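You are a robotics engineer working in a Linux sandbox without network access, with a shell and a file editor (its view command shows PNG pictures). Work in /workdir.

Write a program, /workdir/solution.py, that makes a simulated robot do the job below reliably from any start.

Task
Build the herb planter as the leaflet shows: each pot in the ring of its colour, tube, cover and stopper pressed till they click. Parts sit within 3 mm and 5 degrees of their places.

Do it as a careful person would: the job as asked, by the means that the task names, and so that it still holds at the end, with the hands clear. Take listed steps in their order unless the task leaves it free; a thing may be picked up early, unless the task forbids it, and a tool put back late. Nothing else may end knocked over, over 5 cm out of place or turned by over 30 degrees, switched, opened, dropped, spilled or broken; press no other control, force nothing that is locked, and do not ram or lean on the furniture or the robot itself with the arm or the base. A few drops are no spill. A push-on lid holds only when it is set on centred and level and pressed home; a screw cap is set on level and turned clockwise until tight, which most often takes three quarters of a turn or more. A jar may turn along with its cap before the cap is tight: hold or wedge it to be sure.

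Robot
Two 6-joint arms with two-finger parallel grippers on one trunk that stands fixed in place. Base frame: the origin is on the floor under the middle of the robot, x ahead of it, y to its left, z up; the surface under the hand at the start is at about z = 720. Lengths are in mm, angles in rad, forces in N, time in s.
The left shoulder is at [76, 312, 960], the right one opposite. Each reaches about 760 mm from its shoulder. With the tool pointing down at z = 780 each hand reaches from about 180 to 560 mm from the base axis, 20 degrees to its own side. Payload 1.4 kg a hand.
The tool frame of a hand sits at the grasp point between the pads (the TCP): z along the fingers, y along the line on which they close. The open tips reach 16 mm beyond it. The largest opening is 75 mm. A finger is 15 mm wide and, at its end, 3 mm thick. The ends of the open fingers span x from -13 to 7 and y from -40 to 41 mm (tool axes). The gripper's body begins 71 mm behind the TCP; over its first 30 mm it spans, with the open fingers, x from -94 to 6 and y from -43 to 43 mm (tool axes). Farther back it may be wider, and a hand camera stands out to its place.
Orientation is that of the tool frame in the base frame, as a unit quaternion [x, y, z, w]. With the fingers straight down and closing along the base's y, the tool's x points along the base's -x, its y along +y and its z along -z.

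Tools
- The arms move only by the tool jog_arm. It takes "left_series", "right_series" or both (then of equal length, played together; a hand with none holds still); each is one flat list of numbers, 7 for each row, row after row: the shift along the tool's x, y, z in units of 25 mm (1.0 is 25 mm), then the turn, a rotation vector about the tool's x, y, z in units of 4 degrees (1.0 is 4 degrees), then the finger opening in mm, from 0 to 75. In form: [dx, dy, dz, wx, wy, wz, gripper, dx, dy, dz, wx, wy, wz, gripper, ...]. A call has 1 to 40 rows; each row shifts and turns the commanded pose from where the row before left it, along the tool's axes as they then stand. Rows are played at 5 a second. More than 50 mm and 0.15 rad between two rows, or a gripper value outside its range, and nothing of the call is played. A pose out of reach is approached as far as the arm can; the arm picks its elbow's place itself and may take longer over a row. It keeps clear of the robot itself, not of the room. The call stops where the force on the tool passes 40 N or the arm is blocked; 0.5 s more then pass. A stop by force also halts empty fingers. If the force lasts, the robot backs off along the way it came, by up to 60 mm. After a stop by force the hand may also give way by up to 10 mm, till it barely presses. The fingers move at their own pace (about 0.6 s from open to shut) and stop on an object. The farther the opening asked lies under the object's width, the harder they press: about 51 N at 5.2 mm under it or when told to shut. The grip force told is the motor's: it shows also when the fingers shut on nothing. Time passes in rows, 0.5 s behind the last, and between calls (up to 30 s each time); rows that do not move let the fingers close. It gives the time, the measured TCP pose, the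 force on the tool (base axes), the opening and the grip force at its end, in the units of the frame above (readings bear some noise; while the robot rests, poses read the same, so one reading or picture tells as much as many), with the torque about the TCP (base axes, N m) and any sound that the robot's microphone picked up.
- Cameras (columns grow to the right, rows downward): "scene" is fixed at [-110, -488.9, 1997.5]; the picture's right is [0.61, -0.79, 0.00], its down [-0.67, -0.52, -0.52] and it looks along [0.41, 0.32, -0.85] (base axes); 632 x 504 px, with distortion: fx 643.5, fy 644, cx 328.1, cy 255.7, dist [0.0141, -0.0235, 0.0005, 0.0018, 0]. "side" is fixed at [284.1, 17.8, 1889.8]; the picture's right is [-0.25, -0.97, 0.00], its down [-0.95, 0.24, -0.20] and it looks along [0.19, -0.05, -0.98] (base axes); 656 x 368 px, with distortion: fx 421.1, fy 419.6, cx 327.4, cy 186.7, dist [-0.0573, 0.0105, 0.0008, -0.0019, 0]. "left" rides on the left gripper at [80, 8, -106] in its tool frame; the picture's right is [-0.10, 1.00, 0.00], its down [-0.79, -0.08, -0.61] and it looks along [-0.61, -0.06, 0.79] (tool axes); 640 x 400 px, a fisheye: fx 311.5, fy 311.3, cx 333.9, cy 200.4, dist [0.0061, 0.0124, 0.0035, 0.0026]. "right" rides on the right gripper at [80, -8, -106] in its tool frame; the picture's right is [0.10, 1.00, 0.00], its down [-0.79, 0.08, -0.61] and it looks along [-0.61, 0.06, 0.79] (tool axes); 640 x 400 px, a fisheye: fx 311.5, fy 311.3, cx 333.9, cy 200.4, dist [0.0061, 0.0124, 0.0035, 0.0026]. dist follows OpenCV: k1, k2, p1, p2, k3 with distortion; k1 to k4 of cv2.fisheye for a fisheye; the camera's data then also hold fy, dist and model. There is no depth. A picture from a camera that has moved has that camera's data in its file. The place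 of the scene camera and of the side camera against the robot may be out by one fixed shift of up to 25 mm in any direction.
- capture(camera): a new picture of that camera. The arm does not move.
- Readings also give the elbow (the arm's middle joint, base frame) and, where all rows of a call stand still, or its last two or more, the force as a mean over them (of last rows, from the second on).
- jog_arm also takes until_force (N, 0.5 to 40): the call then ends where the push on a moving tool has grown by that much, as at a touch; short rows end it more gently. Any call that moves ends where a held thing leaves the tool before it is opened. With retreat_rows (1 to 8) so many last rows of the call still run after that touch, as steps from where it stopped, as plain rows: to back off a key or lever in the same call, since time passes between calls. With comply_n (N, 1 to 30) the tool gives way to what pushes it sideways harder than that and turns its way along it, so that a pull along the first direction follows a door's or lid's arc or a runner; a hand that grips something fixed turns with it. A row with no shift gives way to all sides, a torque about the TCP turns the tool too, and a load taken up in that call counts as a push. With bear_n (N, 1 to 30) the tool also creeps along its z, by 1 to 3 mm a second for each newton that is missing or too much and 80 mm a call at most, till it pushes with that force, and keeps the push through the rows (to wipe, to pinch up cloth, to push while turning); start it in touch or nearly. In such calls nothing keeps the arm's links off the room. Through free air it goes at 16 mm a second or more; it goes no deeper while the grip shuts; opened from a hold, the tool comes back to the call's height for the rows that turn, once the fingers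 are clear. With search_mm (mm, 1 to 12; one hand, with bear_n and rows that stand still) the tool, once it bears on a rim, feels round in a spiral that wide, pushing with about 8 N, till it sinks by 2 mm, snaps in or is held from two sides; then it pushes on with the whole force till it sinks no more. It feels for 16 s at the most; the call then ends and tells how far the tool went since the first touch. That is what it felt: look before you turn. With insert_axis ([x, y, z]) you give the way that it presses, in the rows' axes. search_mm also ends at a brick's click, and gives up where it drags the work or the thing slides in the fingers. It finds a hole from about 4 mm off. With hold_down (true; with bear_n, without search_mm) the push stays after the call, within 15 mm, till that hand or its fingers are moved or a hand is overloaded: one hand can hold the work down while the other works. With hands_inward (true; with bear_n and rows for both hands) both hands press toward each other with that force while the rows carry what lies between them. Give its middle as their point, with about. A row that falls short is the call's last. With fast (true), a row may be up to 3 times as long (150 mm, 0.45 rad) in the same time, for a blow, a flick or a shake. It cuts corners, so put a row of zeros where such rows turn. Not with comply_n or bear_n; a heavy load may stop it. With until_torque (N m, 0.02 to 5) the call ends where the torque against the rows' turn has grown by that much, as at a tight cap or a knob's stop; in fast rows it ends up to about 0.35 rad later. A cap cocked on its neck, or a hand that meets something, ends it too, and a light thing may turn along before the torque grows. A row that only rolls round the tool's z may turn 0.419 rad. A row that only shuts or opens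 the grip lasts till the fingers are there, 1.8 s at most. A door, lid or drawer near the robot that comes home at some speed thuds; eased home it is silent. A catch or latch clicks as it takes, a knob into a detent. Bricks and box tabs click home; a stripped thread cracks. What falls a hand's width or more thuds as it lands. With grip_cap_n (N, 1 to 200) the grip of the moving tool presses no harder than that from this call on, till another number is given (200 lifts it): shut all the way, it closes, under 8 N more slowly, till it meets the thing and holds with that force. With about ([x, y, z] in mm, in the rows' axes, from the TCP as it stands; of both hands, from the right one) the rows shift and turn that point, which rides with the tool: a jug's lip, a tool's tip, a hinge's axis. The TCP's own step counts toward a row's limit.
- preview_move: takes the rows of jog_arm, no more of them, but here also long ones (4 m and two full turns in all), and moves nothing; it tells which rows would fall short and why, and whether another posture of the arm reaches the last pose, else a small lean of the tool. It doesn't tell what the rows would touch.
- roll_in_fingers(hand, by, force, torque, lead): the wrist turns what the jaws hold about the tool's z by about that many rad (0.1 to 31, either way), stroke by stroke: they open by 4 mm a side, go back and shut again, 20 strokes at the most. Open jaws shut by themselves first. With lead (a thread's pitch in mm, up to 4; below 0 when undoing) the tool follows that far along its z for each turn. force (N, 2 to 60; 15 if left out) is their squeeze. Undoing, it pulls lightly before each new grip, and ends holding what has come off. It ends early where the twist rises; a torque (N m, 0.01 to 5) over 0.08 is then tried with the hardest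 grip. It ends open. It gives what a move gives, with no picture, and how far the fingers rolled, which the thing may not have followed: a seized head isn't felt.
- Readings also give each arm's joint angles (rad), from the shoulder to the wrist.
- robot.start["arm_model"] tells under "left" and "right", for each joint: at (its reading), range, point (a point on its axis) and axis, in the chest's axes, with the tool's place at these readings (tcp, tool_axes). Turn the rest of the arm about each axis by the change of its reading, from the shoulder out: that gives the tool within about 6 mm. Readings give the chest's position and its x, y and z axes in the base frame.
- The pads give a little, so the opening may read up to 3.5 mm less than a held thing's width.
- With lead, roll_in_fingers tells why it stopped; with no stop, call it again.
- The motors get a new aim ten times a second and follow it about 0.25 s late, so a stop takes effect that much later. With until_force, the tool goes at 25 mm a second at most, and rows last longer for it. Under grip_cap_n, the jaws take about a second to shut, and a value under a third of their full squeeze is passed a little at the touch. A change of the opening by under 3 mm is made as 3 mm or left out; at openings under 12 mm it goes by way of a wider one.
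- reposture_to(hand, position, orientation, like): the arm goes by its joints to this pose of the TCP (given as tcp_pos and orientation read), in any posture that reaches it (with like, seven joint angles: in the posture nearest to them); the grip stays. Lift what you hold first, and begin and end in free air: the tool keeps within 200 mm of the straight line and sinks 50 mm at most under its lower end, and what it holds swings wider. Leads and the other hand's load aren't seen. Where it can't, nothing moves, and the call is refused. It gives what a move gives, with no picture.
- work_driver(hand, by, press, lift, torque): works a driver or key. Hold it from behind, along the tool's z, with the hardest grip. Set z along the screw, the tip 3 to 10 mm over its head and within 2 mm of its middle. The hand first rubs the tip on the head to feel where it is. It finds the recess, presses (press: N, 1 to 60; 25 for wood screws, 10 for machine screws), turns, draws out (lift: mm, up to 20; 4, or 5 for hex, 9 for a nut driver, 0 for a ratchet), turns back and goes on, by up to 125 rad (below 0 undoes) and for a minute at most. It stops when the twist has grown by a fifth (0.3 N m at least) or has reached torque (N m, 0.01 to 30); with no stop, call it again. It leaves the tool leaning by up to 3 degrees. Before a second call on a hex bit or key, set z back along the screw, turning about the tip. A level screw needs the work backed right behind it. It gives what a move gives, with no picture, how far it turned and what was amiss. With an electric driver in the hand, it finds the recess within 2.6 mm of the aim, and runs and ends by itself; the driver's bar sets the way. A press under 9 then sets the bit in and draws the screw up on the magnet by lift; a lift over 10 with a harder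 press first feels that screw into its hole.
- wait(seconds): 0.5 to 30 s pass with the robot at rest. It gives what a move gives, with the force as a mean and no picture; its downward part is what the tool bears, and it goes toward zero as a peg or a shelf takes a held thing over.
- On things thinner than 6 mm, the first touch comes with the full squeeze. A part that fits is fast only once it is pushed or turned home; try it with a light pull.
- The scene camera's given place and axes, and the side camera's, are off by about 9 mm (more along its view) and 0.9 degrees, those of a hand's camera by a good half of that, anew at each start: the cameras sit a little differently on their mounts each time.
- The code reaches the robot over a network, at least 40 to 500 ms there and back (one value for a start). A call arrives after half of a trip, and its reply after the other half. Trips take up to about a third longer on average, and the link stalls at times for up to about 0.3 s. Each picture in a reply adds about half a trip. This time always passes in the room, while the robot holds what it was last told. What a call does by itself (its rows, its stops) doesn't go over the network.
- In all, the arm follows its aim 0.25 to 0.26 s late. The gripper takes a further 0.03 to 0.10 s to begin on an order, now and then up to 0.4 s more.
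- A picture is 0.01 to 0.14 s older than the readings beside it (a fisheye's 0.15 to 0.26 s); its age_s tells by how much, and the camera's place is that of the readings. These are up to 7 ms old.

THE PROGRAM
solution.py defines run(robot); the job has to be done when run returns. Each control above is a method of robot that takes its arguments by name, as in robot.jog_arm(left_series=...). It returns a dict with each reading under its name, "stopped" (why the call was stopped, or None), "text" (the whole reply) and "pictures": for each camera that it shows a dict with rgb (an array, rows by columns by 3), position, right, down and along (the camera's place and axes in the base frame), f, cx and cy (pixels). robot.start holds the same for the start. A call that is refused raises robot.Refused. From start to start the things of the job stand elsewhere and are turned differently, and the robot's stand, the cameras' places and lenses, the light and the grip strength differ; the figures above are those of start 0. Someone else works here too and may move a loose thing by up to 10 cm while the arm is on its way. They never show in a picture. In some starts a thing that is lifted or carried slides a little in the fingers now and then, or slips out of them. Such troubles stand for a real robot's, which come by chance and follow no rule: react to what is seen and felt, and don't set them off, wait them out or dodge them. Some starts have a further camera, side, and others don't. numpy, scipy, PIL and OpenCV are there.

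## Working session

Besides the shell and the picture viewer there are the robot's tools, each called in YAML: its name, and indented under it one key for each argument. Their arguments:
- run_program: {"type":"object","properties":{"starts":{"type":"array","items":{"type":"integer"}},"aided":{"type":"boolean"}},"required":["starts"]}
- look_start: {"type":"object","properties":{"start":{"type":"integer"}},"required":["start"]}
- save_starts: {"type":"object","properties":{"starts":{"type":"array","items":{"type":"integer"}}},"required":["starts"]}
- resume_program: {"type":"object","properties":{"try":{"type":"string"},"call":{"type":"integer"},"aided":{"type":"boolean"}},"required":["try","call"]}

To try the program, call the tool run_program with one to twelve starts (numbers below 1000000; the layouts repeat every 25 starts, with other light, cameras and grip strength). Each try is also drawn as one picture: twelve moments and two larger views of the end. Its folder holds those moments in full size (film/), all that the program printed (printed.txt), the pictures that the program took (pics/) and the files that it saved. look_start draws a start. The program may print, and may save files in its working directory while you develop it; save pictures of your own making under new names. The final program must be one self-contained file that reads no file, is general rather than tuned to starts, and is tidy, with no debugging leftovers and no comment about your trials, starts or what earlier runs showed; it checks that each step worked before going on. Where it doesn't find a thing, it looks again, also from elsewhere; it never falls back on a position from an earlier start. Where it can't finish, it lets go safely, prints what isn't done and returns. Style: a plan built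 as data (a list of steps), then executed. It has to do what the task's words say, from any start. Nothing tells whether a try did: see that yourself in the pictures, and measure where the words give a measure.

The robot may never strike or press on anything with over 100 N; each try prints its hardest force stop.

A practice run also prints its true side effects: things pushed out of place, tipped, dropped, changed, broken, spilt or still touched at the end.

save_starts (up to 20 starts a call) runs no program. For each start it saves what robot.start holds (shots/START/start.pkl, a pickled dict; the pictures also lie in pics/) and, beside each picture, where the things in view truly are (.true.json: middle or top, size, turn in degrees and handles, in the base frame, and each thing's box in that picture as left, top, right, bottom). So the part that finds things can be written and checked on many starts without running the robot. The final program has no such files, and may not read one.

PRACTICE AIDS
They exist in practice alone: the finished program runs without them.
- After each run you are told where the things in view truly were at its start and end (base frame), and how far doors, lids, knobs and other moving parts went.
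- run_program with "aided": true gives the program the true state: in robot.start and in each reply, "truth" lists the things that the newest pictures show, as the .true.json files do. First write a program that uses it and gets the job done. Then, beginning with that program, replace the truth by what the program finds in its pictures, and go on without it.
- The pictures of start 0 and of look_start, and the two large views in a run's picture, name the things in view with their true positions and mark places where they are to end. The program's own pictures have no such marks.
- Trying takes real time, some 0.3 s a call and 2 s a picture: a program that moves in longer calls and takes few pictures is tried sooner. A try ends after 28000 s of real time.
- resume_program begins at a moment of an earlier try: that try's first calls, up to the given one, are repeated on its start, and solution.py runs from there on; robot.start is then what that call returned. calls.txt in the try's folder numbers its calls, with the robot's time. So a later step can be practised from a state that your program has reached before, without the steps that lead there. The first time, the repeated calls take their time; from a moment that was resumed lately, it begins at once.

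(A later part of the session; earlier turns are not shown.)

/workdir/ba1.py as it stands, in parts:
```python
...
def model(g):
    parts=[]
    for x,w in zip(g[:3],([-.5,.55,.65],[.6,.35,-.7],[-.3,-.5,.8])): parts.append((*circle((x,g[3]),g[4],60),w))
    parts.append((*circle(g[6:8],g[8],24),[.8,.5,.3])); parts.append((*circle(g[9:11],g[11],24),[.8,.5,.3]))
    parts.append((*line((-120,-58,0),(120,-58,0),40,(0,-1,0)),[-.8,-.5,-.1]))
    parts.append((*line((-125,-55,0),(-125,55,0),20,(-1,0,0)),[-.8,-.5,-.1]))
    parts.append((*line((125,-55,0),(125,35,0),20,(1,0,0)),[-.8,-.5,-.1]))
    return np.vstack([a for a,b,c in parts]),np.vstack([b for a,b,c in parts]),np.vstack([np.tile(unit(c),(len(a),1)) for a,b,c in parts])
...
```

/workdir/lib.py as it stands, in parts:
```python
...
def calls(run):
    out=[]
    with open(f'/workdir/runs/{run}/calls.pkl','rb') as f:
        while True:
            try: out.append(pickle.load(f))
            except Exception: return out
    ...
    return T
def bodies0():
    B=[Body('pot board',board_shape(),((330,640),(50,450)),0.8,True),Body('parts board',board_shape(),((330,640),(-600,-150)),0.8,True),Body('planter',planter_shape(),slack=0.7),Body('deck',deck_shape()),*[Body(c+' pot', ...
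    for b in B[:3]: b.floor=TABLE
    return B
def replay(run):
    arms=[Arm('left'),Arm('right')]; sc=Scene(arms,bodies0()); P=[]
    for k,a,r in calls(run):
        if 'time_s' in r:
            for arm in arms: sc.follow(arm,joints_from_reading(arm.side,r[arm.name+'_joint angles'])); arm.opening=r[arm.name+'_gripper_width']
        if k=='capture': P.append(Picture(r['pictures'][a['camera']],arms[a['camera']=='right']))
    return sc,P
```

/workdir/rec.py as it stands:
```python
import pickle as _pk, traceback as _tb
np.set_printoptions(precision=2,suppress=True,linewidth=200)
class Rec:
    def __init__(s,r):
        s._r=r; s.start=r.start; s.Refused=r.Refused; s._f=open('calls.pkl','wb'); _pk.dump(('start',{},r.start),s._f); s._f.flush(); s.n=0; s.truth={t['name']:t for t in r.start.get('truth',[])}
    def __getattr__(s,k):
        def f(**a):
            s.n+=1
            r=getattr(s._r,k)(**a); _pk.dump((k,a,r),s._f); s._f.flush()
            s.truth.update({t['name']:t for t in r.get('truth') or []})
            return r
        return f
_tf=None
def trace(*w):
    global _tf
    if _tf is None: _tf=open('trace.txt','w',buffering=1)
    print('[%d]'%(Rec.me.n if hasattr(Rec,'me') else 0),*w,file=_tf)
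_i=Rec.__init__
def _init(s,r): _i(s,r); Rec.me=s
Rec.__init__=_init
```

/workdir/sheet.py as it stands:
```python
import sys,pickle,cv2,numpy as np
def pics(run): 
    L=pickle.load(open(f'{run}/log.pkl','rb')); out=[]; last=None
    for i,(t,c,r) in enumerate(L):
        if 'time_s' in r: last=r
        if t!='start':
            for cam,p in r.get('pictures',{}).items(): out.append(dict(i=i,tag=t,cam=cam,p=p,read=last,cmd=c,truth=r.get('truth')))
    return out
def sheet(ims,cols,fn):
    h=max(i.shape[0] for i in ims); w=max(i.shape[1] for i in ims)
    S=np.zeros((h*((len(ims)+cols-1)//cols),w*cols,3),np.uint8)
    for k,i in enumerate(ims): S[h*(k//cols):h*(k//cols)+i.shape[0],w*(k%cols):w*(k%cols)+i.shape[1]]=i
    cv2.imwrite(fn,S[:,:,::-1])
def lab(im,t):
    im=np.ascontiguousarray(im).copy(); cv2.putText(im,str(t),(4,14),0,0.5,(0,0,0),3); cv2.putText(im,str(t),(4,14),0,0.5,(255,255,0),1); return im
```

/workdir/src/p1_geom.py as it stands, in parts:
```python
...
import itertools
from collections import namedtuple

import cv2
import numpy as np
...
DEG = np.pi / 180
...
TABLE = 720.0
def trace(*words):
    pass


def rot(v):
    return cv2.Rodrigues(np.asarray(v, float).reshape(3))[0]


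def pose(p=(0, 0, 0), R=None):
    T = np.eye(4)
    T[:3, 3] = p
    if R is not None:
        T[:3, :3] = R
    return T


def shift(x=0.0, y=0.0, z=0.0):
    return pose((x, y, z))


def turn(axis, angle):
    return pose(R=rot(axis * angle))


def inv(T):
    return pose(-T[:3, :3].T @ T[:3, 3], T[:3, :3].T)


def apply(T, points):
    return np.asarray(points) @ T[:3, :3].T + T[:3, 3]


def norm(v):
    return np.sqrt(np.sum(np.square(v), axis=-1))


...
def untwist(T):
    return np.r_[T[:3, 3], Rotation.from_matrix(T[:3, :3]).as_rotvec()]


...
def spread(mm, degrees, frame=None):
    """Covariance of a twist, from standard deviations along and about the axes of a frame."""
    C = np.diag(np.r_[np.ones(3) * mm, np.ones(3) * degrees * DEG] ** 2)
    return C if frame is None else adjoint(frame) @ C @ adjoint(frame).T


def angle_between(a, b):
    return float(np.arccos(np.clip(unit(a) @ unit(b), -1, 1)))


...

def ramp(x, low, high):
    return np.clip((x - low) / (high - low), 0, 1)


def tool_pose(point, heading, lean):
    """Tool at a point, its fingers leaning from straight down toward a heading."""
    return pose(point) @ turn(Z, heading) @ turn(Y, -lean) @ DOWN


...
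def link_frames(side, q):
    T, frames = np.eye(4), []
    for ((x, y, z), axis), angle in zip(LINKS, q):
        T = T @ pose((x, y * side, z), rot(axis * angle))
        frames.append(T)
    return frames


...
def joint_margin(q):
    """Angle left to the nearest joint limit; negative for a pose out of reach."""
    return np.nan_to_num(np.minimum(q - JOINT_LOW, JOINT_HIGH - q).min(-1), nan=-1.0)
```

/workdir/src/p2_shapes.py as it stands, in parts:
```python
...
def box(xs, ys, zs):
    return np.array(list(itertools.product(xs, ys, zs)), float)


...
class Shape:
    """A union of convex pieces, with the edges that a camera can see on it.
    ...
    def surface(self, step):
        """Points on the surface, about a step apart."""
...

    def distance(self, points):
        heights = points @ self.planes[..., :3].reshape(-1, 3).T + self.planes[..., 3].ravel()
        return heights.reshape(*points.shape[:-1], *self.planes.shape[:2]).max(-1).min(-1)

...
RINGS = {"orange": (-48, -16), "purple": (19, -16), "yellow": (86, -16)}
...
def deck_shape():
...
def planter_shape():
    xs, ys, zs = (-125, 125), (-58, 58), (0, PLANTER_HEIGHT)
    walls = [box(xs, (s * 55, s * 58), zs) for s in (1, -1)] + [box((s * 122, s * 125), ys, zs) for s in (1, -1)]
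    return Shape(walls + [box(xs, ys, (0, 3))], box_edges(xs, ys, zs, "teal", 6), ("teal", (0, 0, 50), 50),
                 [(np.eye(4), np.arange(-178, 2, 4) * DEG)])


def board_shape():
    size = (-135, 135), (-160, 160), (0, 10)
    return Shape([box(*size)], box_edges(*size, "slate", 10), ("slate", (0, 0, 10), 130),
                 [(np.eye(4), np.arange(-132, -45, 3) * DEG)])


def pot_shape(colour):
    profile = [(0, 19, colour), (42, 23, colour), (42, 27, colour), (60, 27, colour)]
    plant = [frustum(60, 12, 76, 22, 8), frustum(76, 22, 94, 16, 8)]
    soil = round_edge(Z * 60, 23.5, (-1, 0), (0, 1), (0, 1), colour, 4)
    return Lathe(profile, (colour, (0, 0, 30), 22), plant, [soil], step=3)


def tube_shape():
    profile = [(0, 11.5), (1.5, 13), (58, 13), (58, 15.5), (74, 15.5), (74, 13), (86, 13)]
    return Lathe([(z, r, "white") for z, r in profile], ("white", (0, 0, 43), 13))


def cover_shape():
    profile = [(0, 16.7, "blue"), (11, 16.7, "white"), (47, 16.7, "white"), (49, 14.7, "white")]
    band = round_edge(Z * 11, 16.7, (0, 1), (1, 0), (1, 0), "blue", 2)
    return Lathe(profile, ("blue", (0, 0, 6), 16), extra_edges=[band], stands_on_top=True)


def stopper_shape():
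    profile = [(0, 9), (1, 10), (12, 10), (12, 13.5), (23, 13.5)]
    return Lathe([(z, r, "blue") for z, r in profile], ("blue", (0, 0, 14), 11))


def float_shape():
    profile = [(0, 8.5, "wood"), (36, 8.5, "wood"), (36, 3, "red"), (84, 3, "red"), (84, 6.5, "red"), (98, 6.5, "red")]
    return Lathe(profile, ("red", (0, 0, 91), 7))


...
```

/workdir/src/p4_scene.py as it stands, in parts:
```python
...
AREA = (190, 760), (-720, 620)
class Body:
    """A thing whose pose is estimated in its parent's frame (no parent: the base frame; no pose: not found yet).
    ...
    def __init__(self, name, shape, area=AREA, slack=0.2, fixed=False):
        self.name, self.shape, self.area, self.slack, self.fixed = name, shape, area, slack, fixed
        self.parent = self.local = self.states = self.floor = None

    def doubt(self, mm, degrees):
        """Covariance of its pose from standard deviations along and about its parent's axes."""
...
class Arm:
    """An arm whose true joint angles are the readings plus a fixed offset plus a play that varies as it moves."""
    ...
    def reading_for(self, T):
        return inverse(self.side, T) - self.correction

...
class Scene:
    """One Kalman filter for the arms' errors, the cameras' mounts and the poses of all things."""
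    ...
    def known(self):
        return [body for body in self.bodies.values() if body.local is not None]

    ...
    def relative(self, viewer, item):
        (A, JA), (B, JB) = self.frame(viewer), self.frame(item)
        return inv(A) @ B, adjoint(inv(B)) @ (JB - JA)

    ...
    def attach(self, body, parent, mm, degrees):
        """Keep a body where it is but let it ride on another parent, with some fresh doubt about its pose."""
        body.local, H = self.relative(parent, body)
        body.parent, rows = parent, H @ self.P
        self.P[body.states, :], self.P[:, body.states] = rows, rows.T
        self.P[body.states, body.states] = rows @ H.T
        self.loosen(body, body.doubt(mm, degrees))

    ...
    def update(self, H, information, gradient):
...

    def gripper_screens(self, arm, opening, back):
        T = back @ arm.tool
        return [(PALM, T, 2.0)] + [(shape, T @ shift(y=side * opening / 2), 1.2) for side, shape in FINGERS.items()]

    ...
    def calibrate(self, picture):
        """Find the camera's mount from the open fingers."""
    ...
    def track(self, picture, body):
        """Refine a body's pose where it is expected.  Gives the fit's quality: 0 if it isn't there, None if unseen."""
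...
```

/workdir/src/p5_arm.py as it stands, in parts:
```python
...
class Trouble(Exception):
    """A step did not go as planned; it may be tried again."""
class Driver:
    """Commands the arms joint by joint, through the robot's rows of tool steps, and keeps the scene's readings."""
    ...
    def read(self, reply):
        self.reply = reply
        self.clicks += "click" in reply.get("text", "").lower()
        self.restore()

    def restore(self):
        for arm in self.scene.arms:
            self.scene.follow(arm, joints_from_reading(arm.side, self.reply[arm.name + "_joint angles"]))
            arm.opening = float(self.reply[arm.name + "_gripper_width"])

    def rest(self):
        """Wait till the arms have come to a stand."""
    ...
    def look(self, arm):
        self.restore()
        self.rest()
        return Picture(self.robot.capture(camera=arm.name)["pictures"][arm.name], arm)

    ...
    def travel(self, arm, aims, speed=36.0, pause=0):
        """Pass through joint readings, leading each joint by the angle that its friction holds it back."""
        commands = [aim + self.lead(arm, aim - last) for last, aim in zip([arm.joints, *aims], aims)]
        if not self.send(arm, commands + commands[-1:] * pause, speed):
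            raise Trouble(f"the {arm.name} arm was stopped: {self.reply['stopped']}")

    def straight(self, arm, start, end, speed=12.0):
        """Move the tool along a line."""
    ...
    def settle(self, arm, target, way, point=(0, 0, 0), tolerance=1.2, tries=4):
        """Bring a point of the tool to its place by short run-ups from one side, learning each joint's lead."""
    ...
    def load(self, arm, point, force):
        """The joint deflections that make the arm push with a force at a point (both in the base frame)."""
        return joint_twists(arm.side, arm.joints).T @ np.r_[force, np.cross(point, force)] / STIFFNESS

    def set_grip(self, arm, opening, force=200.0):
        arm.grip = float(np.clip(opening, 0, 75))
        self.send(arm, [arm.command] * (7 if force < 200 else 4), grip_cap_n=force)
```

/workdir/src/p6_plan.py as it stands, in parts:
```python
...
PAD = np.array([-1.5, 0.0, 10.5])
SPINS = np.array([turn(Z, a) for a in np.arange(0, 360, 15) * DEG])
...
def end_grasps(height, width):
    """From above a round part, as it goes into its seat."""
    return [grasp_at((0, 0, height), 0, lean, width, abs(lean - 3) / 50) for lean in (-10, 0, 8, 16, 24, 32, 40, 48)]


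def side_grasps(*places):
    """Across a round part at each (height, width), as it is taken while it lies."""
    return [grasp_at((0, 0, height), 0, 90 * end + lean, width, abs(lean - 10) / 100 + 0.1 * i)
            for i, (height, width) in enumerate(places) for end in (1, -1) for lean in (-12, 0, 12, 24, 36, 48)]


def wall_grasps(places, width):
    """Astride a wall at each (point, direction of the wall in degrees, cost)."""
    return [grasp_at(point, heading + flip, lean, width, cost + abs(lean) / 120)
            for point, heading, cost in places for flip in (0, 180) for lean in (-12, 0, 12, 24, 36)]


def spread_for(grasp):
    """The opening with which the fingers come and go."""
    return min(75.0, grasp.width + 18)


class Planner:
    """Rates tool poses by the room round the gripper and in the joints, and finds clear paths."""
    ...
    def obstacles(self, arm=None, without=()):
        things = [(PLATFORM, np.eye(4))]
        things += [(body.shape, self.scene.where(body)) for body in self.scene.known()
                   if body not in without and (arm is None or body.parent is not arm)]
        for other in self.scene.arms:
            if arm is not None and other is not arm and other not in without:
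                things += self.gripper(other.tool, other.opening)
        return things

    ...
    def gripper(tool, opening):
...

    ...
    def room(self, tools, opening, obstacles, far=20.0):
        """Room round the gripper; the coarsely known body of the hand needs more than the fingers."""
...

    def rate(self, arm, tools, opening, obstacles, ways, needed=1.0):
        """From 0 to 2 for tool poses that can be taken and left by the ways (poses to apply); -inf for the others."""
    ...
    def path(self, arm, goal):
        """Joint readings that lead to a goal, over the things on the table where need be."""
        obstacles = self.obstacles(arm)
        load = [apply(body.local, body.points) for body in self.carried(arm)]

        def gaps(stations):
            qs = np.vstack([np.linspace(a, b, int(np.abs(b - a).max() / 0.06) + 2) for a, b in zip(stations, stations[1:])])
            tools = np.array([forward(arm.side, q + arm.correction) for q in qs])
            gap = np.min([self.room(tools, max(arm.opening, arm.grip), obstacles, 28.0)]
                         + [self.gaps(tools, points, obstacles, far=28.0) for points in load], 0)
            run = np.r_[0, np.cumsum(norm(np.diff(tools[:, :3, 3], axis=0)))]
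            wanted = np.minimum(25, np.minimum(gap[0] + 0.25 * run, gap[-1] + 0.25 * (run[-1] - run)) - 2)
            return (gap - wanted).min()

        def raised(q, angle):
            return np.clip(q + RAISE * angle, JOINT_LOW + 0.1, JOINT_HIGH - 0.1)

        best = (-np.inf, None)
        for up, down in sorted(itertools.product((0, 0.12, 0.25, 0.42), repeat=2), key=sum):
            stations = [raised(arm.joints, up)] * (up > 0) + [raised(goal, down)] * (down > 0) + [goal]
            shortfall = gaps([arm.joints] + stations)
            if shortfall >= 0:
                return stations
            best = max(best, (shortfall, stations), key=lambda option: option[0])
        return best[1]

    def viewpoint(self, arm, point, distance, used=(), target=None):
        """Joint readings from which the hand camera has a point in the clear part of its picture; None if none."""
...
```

```bash
cd /workdir && export OMP_NUM_THREADS=1 && python - <<'E'
s=open('src/p2_shapes.py').read()
s=s.replace('''    def distance(self, points):''','''    @cached_property
    def points(self):
        return self.surface(max(6, self.radius / 9))

    def distance(self, points):''')
s+='''FOREARM = Shape([np.vstack([box((-35, 35), (-38, 38), (-35, 35)), box((215, 275), (-35, 35), (30, 90))])])
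WRIST = Shape([box((-35, 35), (-38, 38), (-105, 30))])
'''
open('src/p2_shapes.py','w').write(s.replace("\n\nFOREARM","\nFOREARM")+"\n")
s=open('src/p1_geom.py').read()
s=s.replace("from collections import namedtuple\n","from collections import namedtuple\nfrom functools import cached_property\n")
s=s.replace('''def ramp(''','''def spun_like(T, model):
    """The pose T, spun about its own z till it is nearest to a model pose."""
    R = T[:3, :3].T @ model[:3, :3]
    return T @ turn(Z, np.arctan2(R[1, 0] - R[0, 1], R[0, 0] + R[1, 1]))


def ramp(''')
open('src/p1_geom.py','w').write(s)
s=open('src/p6_plan.py').read()
s=s.replace("apply(body.local, body.points)","apply(body.local, body.shape.points)")
s=s.replace('''                things += self.gripper(other.tool, other.opening)
''','''                links = link_frames(other.side, other.joints + other.correction)
                things += self.gripper(other.tool, other.opening) + [(FOREARM, links[2]), (WRIST, links[3])]
''')
open('src/p6_plan.py','w').write(s)
s=open('src/p4_scene.py').read()
s=s.replace("        self.parent = self.local = self.states = self.floor = None\n","        self.parent = self.local = self.states = self.floor = None\n        self.round, self.misses = isinstance(shape, Lathe), 0\n")
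s=s.replace('''    def gripper_screens(''','''    def expect(self, body, local, point, mm, degrees):
        """Tell the filter a body's pose in its parent's frame, give or take so much along and about the parent's axes."""
        local = spun_like(local, body.local) if body.round else local
        information = np.linalg.inv(spread(mm, degrees, inv(body.local) @ pose(point)))
        H = np.zeros((6, len(self.P)))
        H[:, body.states] = np.eye(6)
        self.update(H, information, information @ untwist(inv(body.local) @ local))

    def gripper_screens(''')
open('src/p4_scene.py','w').write(s)
E
cat > src/p7_hands.py <<'E'
# ------------------------------------------------------------------------------------ looking, taking, letting go

# Places (x, y, z), headings and leans (degrees) from which the left camera sees its half of the table.
SURVEY = (((300, 300, 930), 0, -10), ((420, 220, 900), -80, 0), ((420, 380, 900), 80, 0), ((450, 300, 890), 0, 10),
          ((330, 130, 920), -35, 0))
WIDER_SURVEY = (((520, 150, 930), -110, 10), ((560, 330, 940), 20, 35), ((380, 480, 930), 120, 0), ((400, 40, 960), 30, 5),
                ((260, 200, 930), -100, 0), ((520, 60, 960), -30, 40))
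HOME = ((270, 330, 960), 0, 0)

# A choice of arm and grasp, with the tool's pose in the part's frame and a rating.
Choice = namedtuple("Choice", "rating arm grasp tool")


def station(arm, point, heading, lean):
    return tool_pose(np.multiply(point, (1, arm.side, 1)), arm.side * heading * DEG, lean * DEG)


def backed_off(mm):
    return lambda tools: tools @ shift(z=-mm)


def raised(mm):
    return lambda tools: shift(z=mm) @ tools


class Hands:
    """What the two arms can do with any thing."""

    def __init__(self, robot, bodies):
        self.arms = [Arm("right"), Arm("left")]
        self.scene = Scene(self.arms, bodies)
        self.driver, self.planner = Driver(robot, self.scene), Planner(self.scene)
        self.grasps = {}

    def other(self, arm):
        return self.arms[arm is self.arms[0]]

    def move(self, arm, tool):
        goal = arm.reading_for(tool)
        if joint_margin(goal) < 0:
            raise Trouble(f"the {arm.name} arm cannot reach")
        self.driver.travel(arm, self.planner.path(arm, goal))

    def park(self, arm):
        home = station(arm, *HOME)
        if norm(arm.tool[:3, 3] - home[:3, 3]) > 40:
            self.move(arm, home)

    def observe(self, arm, *wanted):
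        """Take a picture and follow all that it shows; tells whether the wanted things are where they should be."""
        self.picture = picture = self.driver.look(arm)
        marks = {}
        for body in sorted(self.scene.known(), key=lambda body: body not in wanted):
            marks[body] = self.scene.track(picture, body)
            if marks[body] is not None:
                body.misses = 0 if marks[body] else body.misses + 1
        trace("observe", arm.name, {b.name: round(float(m), 2) for b, m in marks.items() if m is not None or b in wanted})
        return all(marks.get(body) for body in wanted)

    def sweep(self, arm, stations):
        self.park(self.other(arm))
        pictures = []
        for place in stations:
            if joint_margin(arm.reading_for(station(arm, *place))) > 0.05:
                self.move(arm, station(arm, *place))
                pictures.append(self.driver.look(arm))
        return pictures

    def search(self, pictures, body, area=AREA):
        found = self.scene.search(pictures, body, area)
        self.driver.restore()
        body.misses *= not found
        trace("search", body.name, found, found and self.scene.where(body)[:3, 2:].T)
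        return found

    def view(self, arm, body, used=(), point=None, distance=200):
        """Bring a camera to where it sees a body well; False if there is no such place."""
        point = apply(self.scene.where(body), body.shape.centre) if point is None else point
        goal = self.planner.viewpoint(arm, point, distance, used, body)
        if goal is not None:
            self.driver.travel(arm, self.planner.path(arm, goal))
        return goal is not None

    def locate(self, body, arm=None):
        """Make sure of a thing's pose from two sides; if it isn't there, look round for it in ever wider circles."""
        pictures = []
        if body.local is not None:
            centre = apply(self.scene.where(body), body.shape.centre)
            arm = arm or min(self.arms, key=lambda arm: -arm.side * centre[1] + 500 * (arm in self.grasps))
            self.park(self.other(arm))
            used, seen = [], 0
            while len(used) < 3 and self.view(arm, body, used, distance=170 + body.shape.radius / 2):
                used.append(arm.tool)
                seen += self.observe(arm, body)
                pictures.append(self.picture)
                if seen == 2:
                    return
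            if seen and not body.misses:
                return
            if self.search(pictures, body, centre[:2, None] + [-150, 150]):
                return
        order = sorted(self.arms, key=lambda other: other is not arm)
        for stations, looker in itertools.product((SURVEY, WIDER_SURVEY), order):
            if self.search(self.sweep(looker, stations), body):
                return
        raise Trouble(f"the {body.name} is not to be seen")

    def choices(self, arm, body, where, grasps, ways, slack=18.0):
        """The grasps, in all their spins, that an arm can use on a body at a pose; the best first."""
        if body.round and abs(where[2, 2]) < 0.7:
            where, spins = spun_like(where, pose(R=where[:3, :3] @ rot(Z * np.arctan2(where[2, 1], where[2, 0])))), SPINS
        else:
            spins = SPINS if body.round else np.eye(4)[None]
        obstacles = self.planner.obstacles(arm, [body, self.other(arm)])
        found = []
        for grasp in grasps:
            tools = where @ spins @ grasp.tool
            tools = tools[np.abs(tools[:, 2, 1]) < 0.3]
            if len(tools):
                ratings = self.planner.rate(arm, tools, min(75, grasp.width + slack), obstacles, ways)
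                found += [Choice(rating - grasp.cost - 2 * abs(tool[2, 1]), arm, grasp, tool)
                          for rating, tool in zip(ratings, tools) if rating > -np.inf]
        return sorted(found, key=lambda choice: -choice.rating)

    def pick_choices(self, arm, body, grasps):
        return self.choices(arm, body, self.scene.where(body), grasps, (backed_off(55), raised(60)))

    def take(self, body, choice, squeeze):
        """Go to a body by sight and close the fingers on it."""
        arm, grasp, scene, driver = choice.arm, choice.grasp, self.scene, self.driver
        planned = choice.tool @ inv(grasp.tool)

        def target():
            now = scene.where(body)
            if norm(now[:3, 3] - planned[:3, 3]) > 25 or angle_between(now[:3, 2], planned[:3, 2]) > 20 * DEG:
                raise Trouble(f"the {body.name} has moved")
            return (spun_like(now, planned) if body.round else now) @ grasp.tool

        arm.grip = spread_for(grasp)
        self.move(arm, target() @ shift(z=-55))
        if not self.observe(arm, body):
            raise Trouble(f"the {body.name} is not before the fingers")
        driver.straight(arm, arm.tool, target() @ shift(z=-28))
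        self.observe(arm, body)
        for _ in range(3):
            driver.straight(arm, arm.tool, target() @ shift(z=-8))
            driver.settle(arm, target(), target()[:3, 2], PAD, tolerance=1.5)
            if not self.observe(arm, body) and body.misses:
                raise Trouble(f"the {body.name} is not between the fingers")
            miss = apply(inv(arm.tool) @ target(), PAD) - PAD
            trace("take miss", body.name, miss)
            if np.all(np.abs(miss) < (2, 2.5, 2)):
                break
        driver.set_grip(arm, 0, squeeze)
        trace("gripped", arm.opening, driver.reply[arm.name + "_grip_force"])
        if not grasp.width - 5 < arm.opening < grasp.width + 4:
            driver.set_grip(arm, spread_for(grasp))
            raise Trouble(f"the grip on the {body.name} failed")
        scene.attach(body, arm, (1, 3, 1), (4, 2, 4))
        scene.expect(body, inv(grasp.tool), PAD, (30, 0.3, 30), (1.5, 60, 1.5))
        self.grasps[arm] = grasp

    def lift(self, arm, mm):
        self.driver.straight(arm, arm.tool, shift(z=mm) @ arm.tool)

    def release(self, arm, slack=10.0, away=None):
        """Open the fingers and draw them back."""
        self.driver.set_grip(arm, min(75, self.grasps.pop(arm).width + slack))
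        self.driver.straight(arm, arm.tool, arm.tool @ shift(z=-50) if away is None else pose(away) @ arm.tool)

    def set_down(self, arm, body, where):
        """Lower a held body till it rests at about the given pose."""
        def tool(height):
            return shift(z=height) @ (spun_like(where, self.scene.where(body)) if body.round else where) @ inv(body.local)

        self.move(arm, tool(45))
        self.observe(arm, body)
        self.driver.straight(arm, arm.tool, tool(12))
        self.driver.settle(arm, tool(4), -Z, tolerance=3, tries=2)
        self.driver.straight(arm, arm.tool, tool(-3), speed=5)
        self.driver.rest()
        self.scene.attach(body, None, 2, 3)
        self.release(arm)


E
cat > src/p8_job.py <<'E'
# ------------------------------------------------------------------------------------------------- the job

def things():
    bodies = [
        Body("pot board", board_shape(), ((330, 640), (50, 450)), slack=0.8, fixed=True),
        Body("parts board", board_shape(), ((330, 640), (-600, -150)), slack=0.8, fixed=True),
        Body("planter", planter_shape(), slack=0.7),
        Body("deck", deck_shape()),
        *(Body(colour + " pot", pot_shape(colour), slack=0.4) for colour in RINGS),
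        Body("float", float_shape(), slack=0.4),
        Body("cover", cover_shape()),
        Body("tube", tube_shape(), ((250, 760), (-650, -130))),
        Body("stopper", stopper_shape(), slack=0.3),
    ]
    for body in bodies[:3]:
        body.floor = TABLE
    return bodies


class Job(Hands):
    def survey(self):
        pictures = []
        for arm in self.arms:
            arm.grip = 75.0
            views = self.sweep(arm, SURVEY)
            if not sum(self.scene.calibrate(picture) for picture in views):
                raise Trouble(f"the {arm.name} camera does not see its fingers")
            self.driver.restore()
            pictures += views
        for body in self.scene.bodies.values():
            self.search(pictures, body, body.area)


E
python - <<'E'
s=open('/workdir/lib.py').read()
a=s.index('def bodies0'); b=s.index('def replay')
s=s[:a]+s[b:].replace('bodies0()','things()')
open('/workdir/lib.py','w').write(s)
E
cat > t_show.py <<'E'
def run(robot):
    robot=Rec(robot); J=Job(robot,things()); sc,d=J.scene,J.driver; R,L=J.arms; saved=[]
    def snap(tag,arm,body=None):
        p=d.look(arm); saved.append((tag,robot.n,None if body is None else sc.relative(arm.camera,body)[0])); _pk.dump(saved,open('snaps.pkl','wb'))
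    J.survey()
    J.park(L)
    for pt,hd,ln in (((560,-330,900),0,60),((540,-400,860),-10,80)):
        try: J.move(R,tool_pose(pt,hd*DEG,ln*DEG)); snap('leaflet',R)
        except Trouble as e: trace(e)
    for n,arm,G,sq in (('stopper',L,end_grasps(18.5,27),200),('tube',R,side_grasps((40,26)),200),('cover',R,side_grasps((22,33.4)),200),('float',R,end_grasps(91,13),15),('deck',R,wall_grasps([((5,49,14),0,0)],10),200)):
        try:
            b=sc[n]; J.locate(b,arm); C=J.pick_choices(arm,b,G); trace(n,len(C),C[0].rating,C[0].tool)
            J.take(b,C[0],sq); W=sc.where(b); J.lift(arm,60); J.observe(arm,b); trace('in hand',untwist(C[0].grasp.tool@spun_like(b.local,inv(C[0].grasp.tool))))
            o=J.other(arm)
            for roll in (-70,70) if n in('tube','cover') else (-30*arm.side,):
                J.move(arm,tool_pose((400,110*arm.side,960),(roll*(n!='deck')+90*(n=='deck'))*DEG,0)); J.observe(arm,b)
                c=apply(sc.where(b),b.shape.centre)
                for el,dist in ((5,150),(-20,170),(30,150)):
                    best=None
                    for az in np.arange(0,360,10):
                      for off in (20,30,10):
                        v=-np.array([np.cos(az*DEG)*np.cos(el*DEG),np.sin(az*DEG)*np.cos(el*DEG),np.sin(el*DEG)])
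                        for sp in np.arange(0,360,30):
                            T=tool_pose(c,az*DEG+np.pi,(90-el)*DEG)@turn(Z,sp*DEG)@turn(Y,off*DEG); T=pose(c-v*(dist+(n=='deck')*70)-T[:3,:3]@o.camera.local[:3,3],T[:3,:3])
                            m=joint_margin(o.reading_for(T))
                            if m>0.1 and (best is None or m>best[0]) and J.planner.room(T[None],75,J.planner.obstacles(o),30)[0]>12: best=(m,T)
                    if best: J.move(o,best[1]); snap(n,o,b); J.observe(o,b)
                    else: trace('no view',n,el)
                J.park(o)
            J.set_down(arm,b,W)
        except Exception as e:
            trace(_tb.format_exc()); print(n,repr(e))
            if arm in J.grasps: return
            d.straight(arm,arm.tool,arm.tool@shift(z=-60))
    J.park(R)
E
python build.py rec.py t_show.py && python -c "import solution"
```

```text
(no output)
```

run_program:
  starts: [0]

```text
start 0: the program ran to its end; ended at 183 s after 114 calls; force stops 0; side effects: pl tube is still touched; picture: runs/013_start0/film.png
truly, at the start (base frame, mm): teal planter middle [594.0, -75.0, 755.0], turned -95.0 degrees; planter deck middle [403.0, -327.0, 751.0], turned -91.0 degrees; basil pot middle [580.0, 196.0, 778.0], turned 60.0 degrees; purple basil pot middle [450.0, 159.0, 777.0], turned -12.0 degrees; oregano pot middle [486.0, 312.0, 776.0], turned -16.0 degrees; level float middle [591.0, -370.0, 779.0], turned -90.0 degrees; gauge tube middle [498.0, -276.0, 745.0], turned -33.0 degrees; gauge cover middle [543.0, -402.0, 747.0], turned 162.0 degrees; filler stopper middle [342.0, 112.0, 741.0], turned 136.0 degrees; red towel middle [549.0, 502.0, 742.0], its own corners [[506.0, 397.0, 746.0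], [638.0, 437.0, 723.0], [559.0, 464.0, 780.0], [450.0, 609.0, 723.0]], 19% lying open; planter parts board middle [511.0, -359.0, 734.0], turned -90.0 degrees; herb pot board middle [488.0, 240.0, 725.0], turned -88.0 degrees
truly, at the end (base frame, mm): teal planter middle [594.0, -75.0, 755.0], turned -95.0 degrees; planter deck middle [403.0, -327.0, 751.0], turned -91.0 degrees; basil pot middle [580.0, 196.0, 778.0], turned 60.0 degrees; purple basil pot middle [450.0, 159.0, 777.0], turned -12.0 degrees; oregano pot middle [486.0, 312.0, 776.0], turned -16.0 degrees; level float middle [591.0, -370.0, 779.0], turned -90.0 degrees; gauge tube middle [406.0, -179.0, 945.0], turned -162.0 degrees; gauge cover middle [542.0, -405.0, 747.0], turned -109.0 degrees; filler stopper middle [410.0, 136.0, 741.0], turned 139.0 degrees; planter parts board middle [511.0, -359.0, 734.0], turned -90.0 degrees
stopper Trouble('the stopper is not between the fingers')
tube Trouble('the left arm was stopped: None')
```

```bash
cd /workdir && grep -v "\] chi\|candidate" runs/013_start0/trace.txt | cut -c1-230 | head -90; tail -20 runs/013_start0/calls.txt | cut -c1-200
```

```text
[42] search pot board True [[  0.01   0.     1.  ]
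 [500.68 236.22 720.08]]
[42] search parts board True [[   0.      0.      1.  ]
 [ 514.34 -368.98  720.02]]
[42] search planter True [[  0.01   0.     1.  ]
 [609.75 -82.04 719.66]]
[42] search deck True [[   0.01    0.      1.  ]
 [ 405.79 -334.86  746.68]]
[42] search orange pot True [[  0.02  -0.01   1.  ]
 [597.1  192.85 730.55]]
[42] search purple pot True [[  0.02  -0.01   1.  ]
 [461.94 158.59 731.3 ]]
[42] search yellow pot True [[  0.01   0.     1.  ]
 [499.46 309.28 731.05]]
[42] search float True [[  -0.02    0.01    1.  ]
 [ 597.24 -384.94  729.96]]
[42] search cover False False
[42] search tube True [[  -0.56   -0.83    0.02]
 [ 523.68 -252.41  746.93]]
[42] search stopper True [[  0.01   0.01   1.  ]
 [355.64 110.22 727.07]]
[56] observe left {'stopper': 0.89, 'pot board': 0.93, 'parts board': 0.67, 'planter': 0.84, 'deck': 0.94, 'purple pot': 0.92, 'yellow pot': 0.82}
[60] observe left {'stopper': 0.95, 'pot board': 0.89, 'planter': 0.84, 'purple pot': 0.79}
[60] stopper 92 1.9325017267446343 [[  0.5    0.87  -0.01 355.22]
 [  0.87  -0.5   -0.01 108.97]
 [ -0.01  -0.    -1.   754.95]
 [  0.     0.     0.     1.  ]]
[64] observe left {'stopper': 0.85, 'parts board': 0.61, 'planter': 0.85, 'deck': 0.0, 'purple pot': 0.82}
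[67] observe left {'stopper': 0.0, 'planter': 0.82, 'deck': 0.56, 'purple pot': 0.88}
[70] settle left [-0.26 -0.47 -0.22  0.21 -0.04  0.04] [ 0.91 -2.85  3.25]
[72] settle left [-0.14 -0.18  0.07  0.04 -0.04  0.04] [-0.64 -0.66  0.71]
[73] observe left {'stopper': 0.0, 'planter': 0.8, 'deck': 0.92, 'purple pot': 0.86}
[73] Traceback (most recent call last):
  File "solution.py", line 1437, in run
    J.take(b,C[0],sq); W=sc.where(b); J.lift(arm,60); J.observe(arm,b); trace('in hand',untwist(C[0].grasp.tool@spun_like(b.local,inv(C[0].grasp.tool))))
    ~~~~~~^^^^^^^^^^^
  File "solution.py", line 1333, in take
    raise Trouble(f"the {body.name} is not between the fingers")
<run_path>.Trouble: the stopper is not between the fingers

[79] observe right {'tube': 0.86, 'pot board': 0.9, 'parts board': 1.0, 'deck': 0.97, 'float': 0.83}
[83] observe right {'tube': 0.85, 'parts board': 0.98, 'planter': 0.82, 'deck': 0.98}
[83] tube 6 1.6100650691251375 [[  -0.56   -0.83    0.1   501.38]
 [  -0.81    0.56    0.15 -288.57]
 [  -0.18    0.     -0.98  756.65]
 [   0.      0.      0.      1.  ]]
[87] observe right {'tube': 0.78, 'pot board': 1.0, 'deck': 0.94, 'float': 0.76}
[90] observe right {'tube': 0.79, 'pot board': 1.0, 'deck': 0.94, 'float': 0.65}
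[93] settle right [-0.03 -0.05 -0.04 -0.12  0.13  0.08] [0.84 0.28 0.45]
[94] observe right {'tube': 0.74, 'pot board': 1.0, 'deck': 0.9, 'float': 0.78}
[94] take miss tube [-0.91 -0.34 -0.04]
[95] gripped 24.8 50.3
[98] observe right {'tube': 0.75, 'pot board': 1.0, 'parts board': 1.0, 'deck': 0.92, 'float': 0.79}
[98] in hand [-0.27 -0.05 -0.51 -0.    0.02  0.  ]
[102] observe right {'tube': 0.67, 'planter': 0.73, 'deck': 0.97}
[107] observe left {'tube': 0.7, 'parts board': 0.8, 'planter': 0.86}
[112] observe left {'tube': 0.86, 'planter': 0.82}
[114] Traceback (most recent call last):
  File "solution.py", line 1451, in run
    if best: J.move(o,best[1]); snap(n,o,b); J.observe(o,b)
             ~~~~~~^^^^^^^^^^^
  File "solution.py", line 1226, in move
    self.driver.travel(arm, self.planner.path(arm, goal))
    ~~~~~~~~~~~~~~~~~~^^^^^^^^^^^^^^^^^^^^^^^^^^^^^^^^^^^
  File "solution.py", line 998, in travel
    raise Trouble(f"the {arm.name} arm was stopped: {self.reply['stopped']}")
<run_path>.Trouble: the left arm was stopped: None

94 155.0 s capture
95 156.8 s jog_arm
96 158.9 s jog_arm
97 160.1 s wait
98 160.2 s capture
99 164.4 s jog_arm
100 165.5 s wait
101 166.7 s wait
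102 166.7 s capture
103 171.7 s jog_arm
104 172.9 s wait
105 174.1 s wait
106 174.1 s capture
107 174.2 s capture
108 176.6 s jog_arm
109 177.7 s wait
110 178.9 s wait
111 178.9 s capture
112 179.0 s capture
113 182.7 s jog_arm
```

View /workdir/runs/013_start0/film.png

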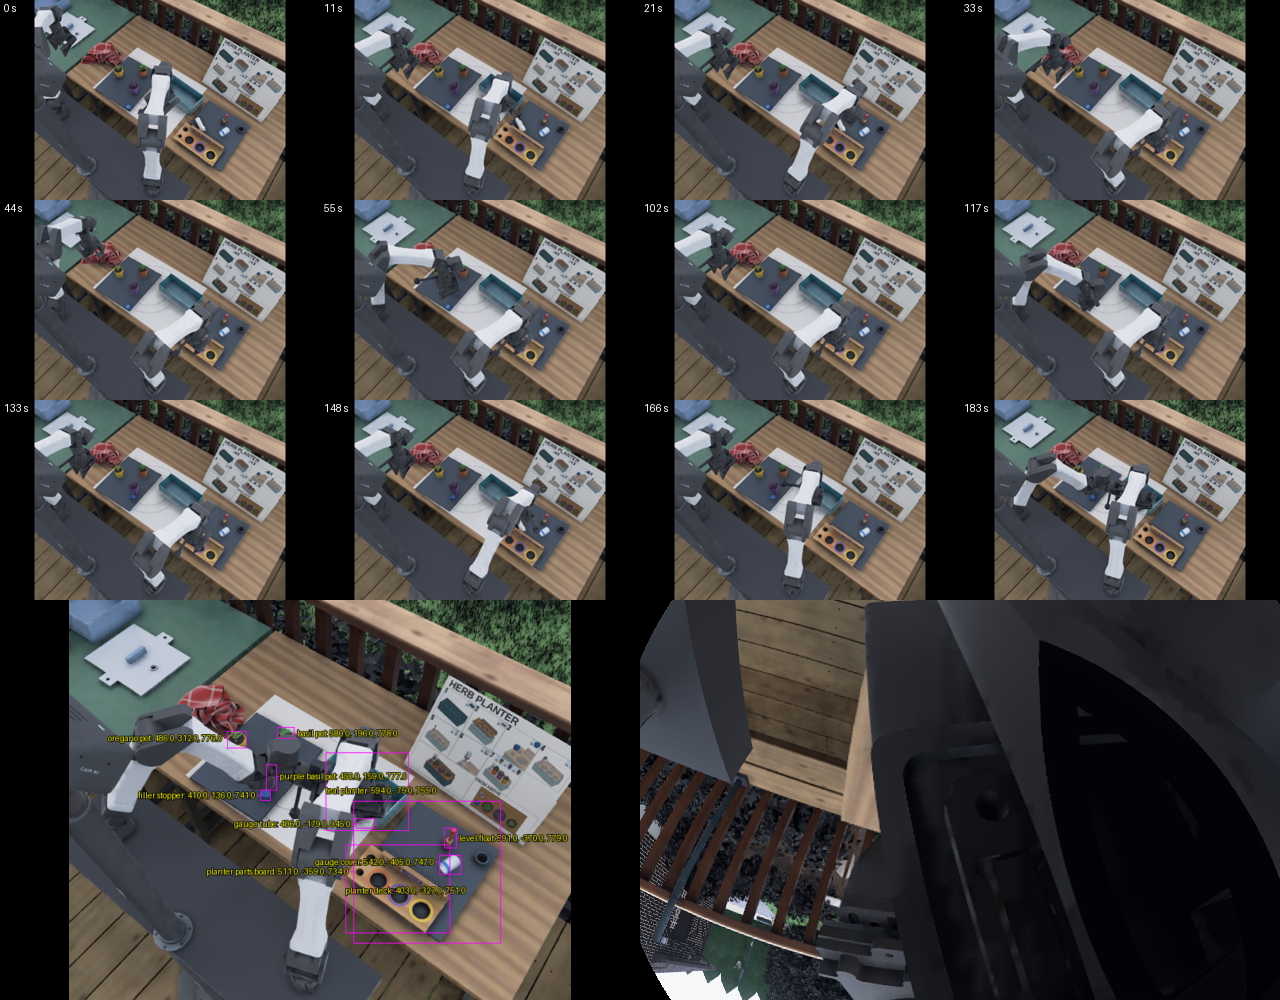

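```bash
cd /workdir && export OMP_NUM_THREADS=1 && grep "candidate cover" runs/013_start0/trace.txt | cut -c1-200; cat > sn.py <<'E'
from lib import *
import sys
run=sys.argv[1]; C=calls(run); S=pickle.load(open(f'runs/{run}/snaps.pkl','rb'))
ims=[lab(list(C[n][2]['pictures'].values())[0]['rgb'],f'{t} {n}') for t,n,T in S]
ims=[np.clip(255*(i/255)**.75,0,255).astype(np.uint8) for i in ims]
sheet(ims,int(sys.argv[2]),'v/a.jpg')
E
python sn.py 013_start0 2; python -c "
from lib import *
C=calls('013_start0'); print(C[113][2]['text']); print(C[95][2]['text'])"
```

```text
[42] candidate cover [ 545. -419.  747.] [ 0.9 -0.3  0. ] -0.07 [np.float32(0.68), None, None, 0, None, None, None, None, None, None]
[42] candidate cover [364.  75. 737.] [ 0.3 -0.9  0. ] -0.28 [np.float32(0.67), None, None, None, None, None, None, 0, None, 0]
time_s: 182.7
left_tcp_pos: [418.7, -149.2, 945.9]
left_orientation: [0.323, 0.678, -0.502, 0.429]
left_force: [-3.8, 16.9, 4.0]
left_torque: [-0.38, 0.27, -0.56]
left_gripper_width: 45.1
left_grip_force: 0.1
left_joint angles: [0.714, 0.614, 0.0, 1.869, -0.759, 0.983, 0.333]
left_elbow: [190.1, 187.1, 1175.9]
left hand out of reach, approached as far as the arm can: row 10 (row 10: the arm would meet the other arm; short by 5.0 mm and 0.105 rad)
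right_tcp_pos: [399.5, -168.5, 956.8]
right_orientation: [0.533, 0.835, -0.109, 0.085]
right_force: [3.9, -16.9, -5.3]
right_torque: [0.2, -0.21, 0.28]
right_gripper_width: 24.8
right_grip_force: 50.8
right_joint angles: [0.372, 0.443, 0.0, 1.354, 1.421, 1.836, 1.52]
right_elbow: [184.0, -252.0, 1199.1]
left joints allow a turn about the tool's z of: [0.0, -1.745]
chest position: [-0.1, 0.1, 959.8]
chest axes: [[1.0, 0.0, 0.0], [0.0, 1.0, 0.0], [0.0, 0.0, 1.0]]
time_s: 156.8
left_tcp_pos: [252.9, 331.3, 964.7]
left_orientation: [-0.021, 0.999, 0.006, -0.031]
left_force: [1.3, -0.5, 0.1]
left_mean force: [1.45, -0.24, 0.36]
left_torque: [-0.02, -0.03, -0.01]
left_gripper_width: 45.1
left_grip_force: 0.0
left_joint angles: [-0.126, -0.066, 0.0, 1.963, 1.306, 1.59, -0.084]
left_elbow: [62.1, 299.9, 1223.2]
right_tcp_pos: [499.8, -275.9, 755.1]
right_orientation: [-0.513, 0.855, 0.035, 0.065]
right_force: [0.6, -0.5, 3.8]
right_mean force: [0.52, -0.17, 3.57]
right_torque: [0.05, 0.06, 0.02]
right_gripper_width: 24.8
right_grip_force: 50.3
right_joint angles: [0.093, 0.888, 0.0, 1.449, 0.717, 1.45, -0.983]
right_elbow: [284.0, -279.2, 1125.9]
right joints allow a turn about the tool's z of: [3.142, -1.047]
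chest position: [-0.2, 0.1, 959.8]
chest axes: [[1.0, 0.0, 0.0001], [0.0, 1.0, 0.0], [-0.0001, 0.0, 1.0]]
```

View /workdir/v/a.jpg

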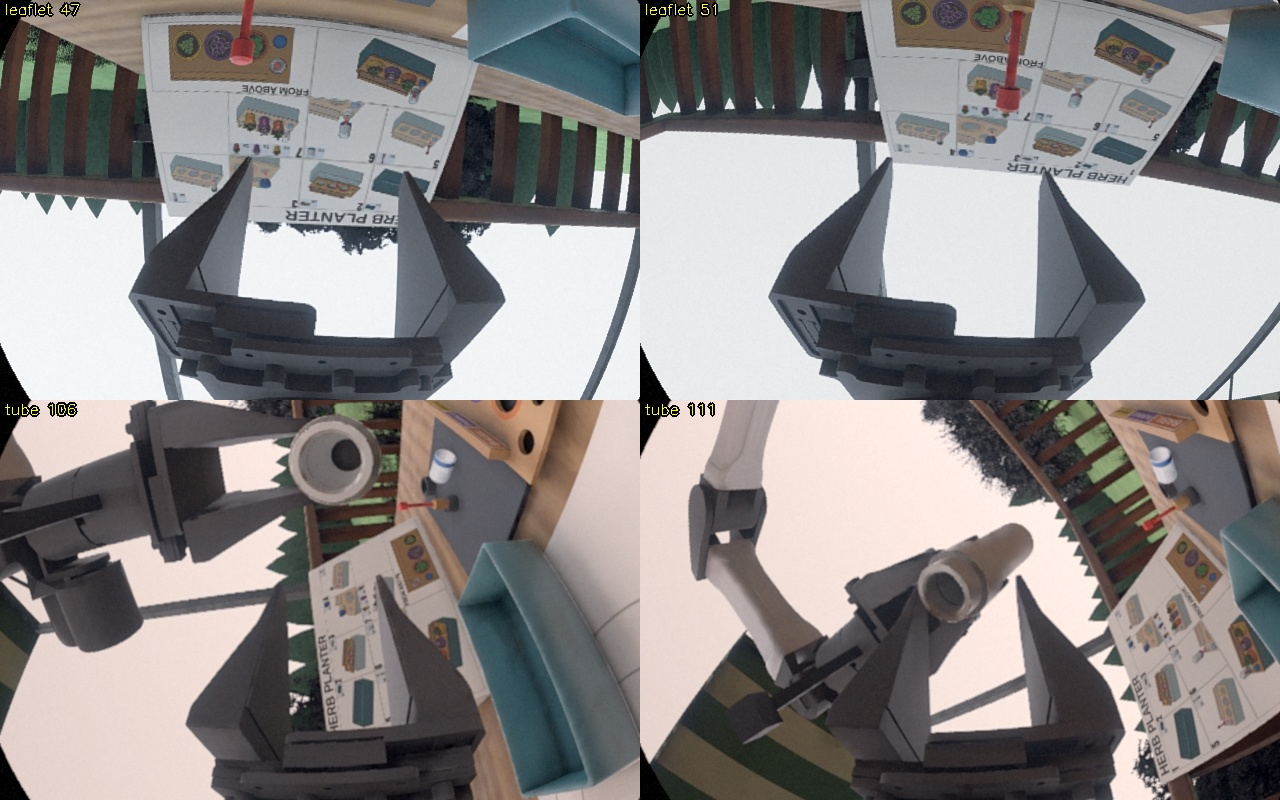

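```bash
cd /workdir && export OMP_NUM_THREADS=1 && python - <<'E'
from lib import *
C=calls('013_start0')
a=C[47][2]['pictures']['right']['rgb'][10:230,135:480][::-1,::-1]
a=cv2.resize(np.clip(255*(a/a.max()*1.0)**.8,0,255).astype(np.uint8),None,fx=4,fy=4,interpolation=cv2.INTER_LANCZOS4)
cv2.imwrite('v/a.jpg',a[:,:,::-1])
E
```

```text
(no output)
```

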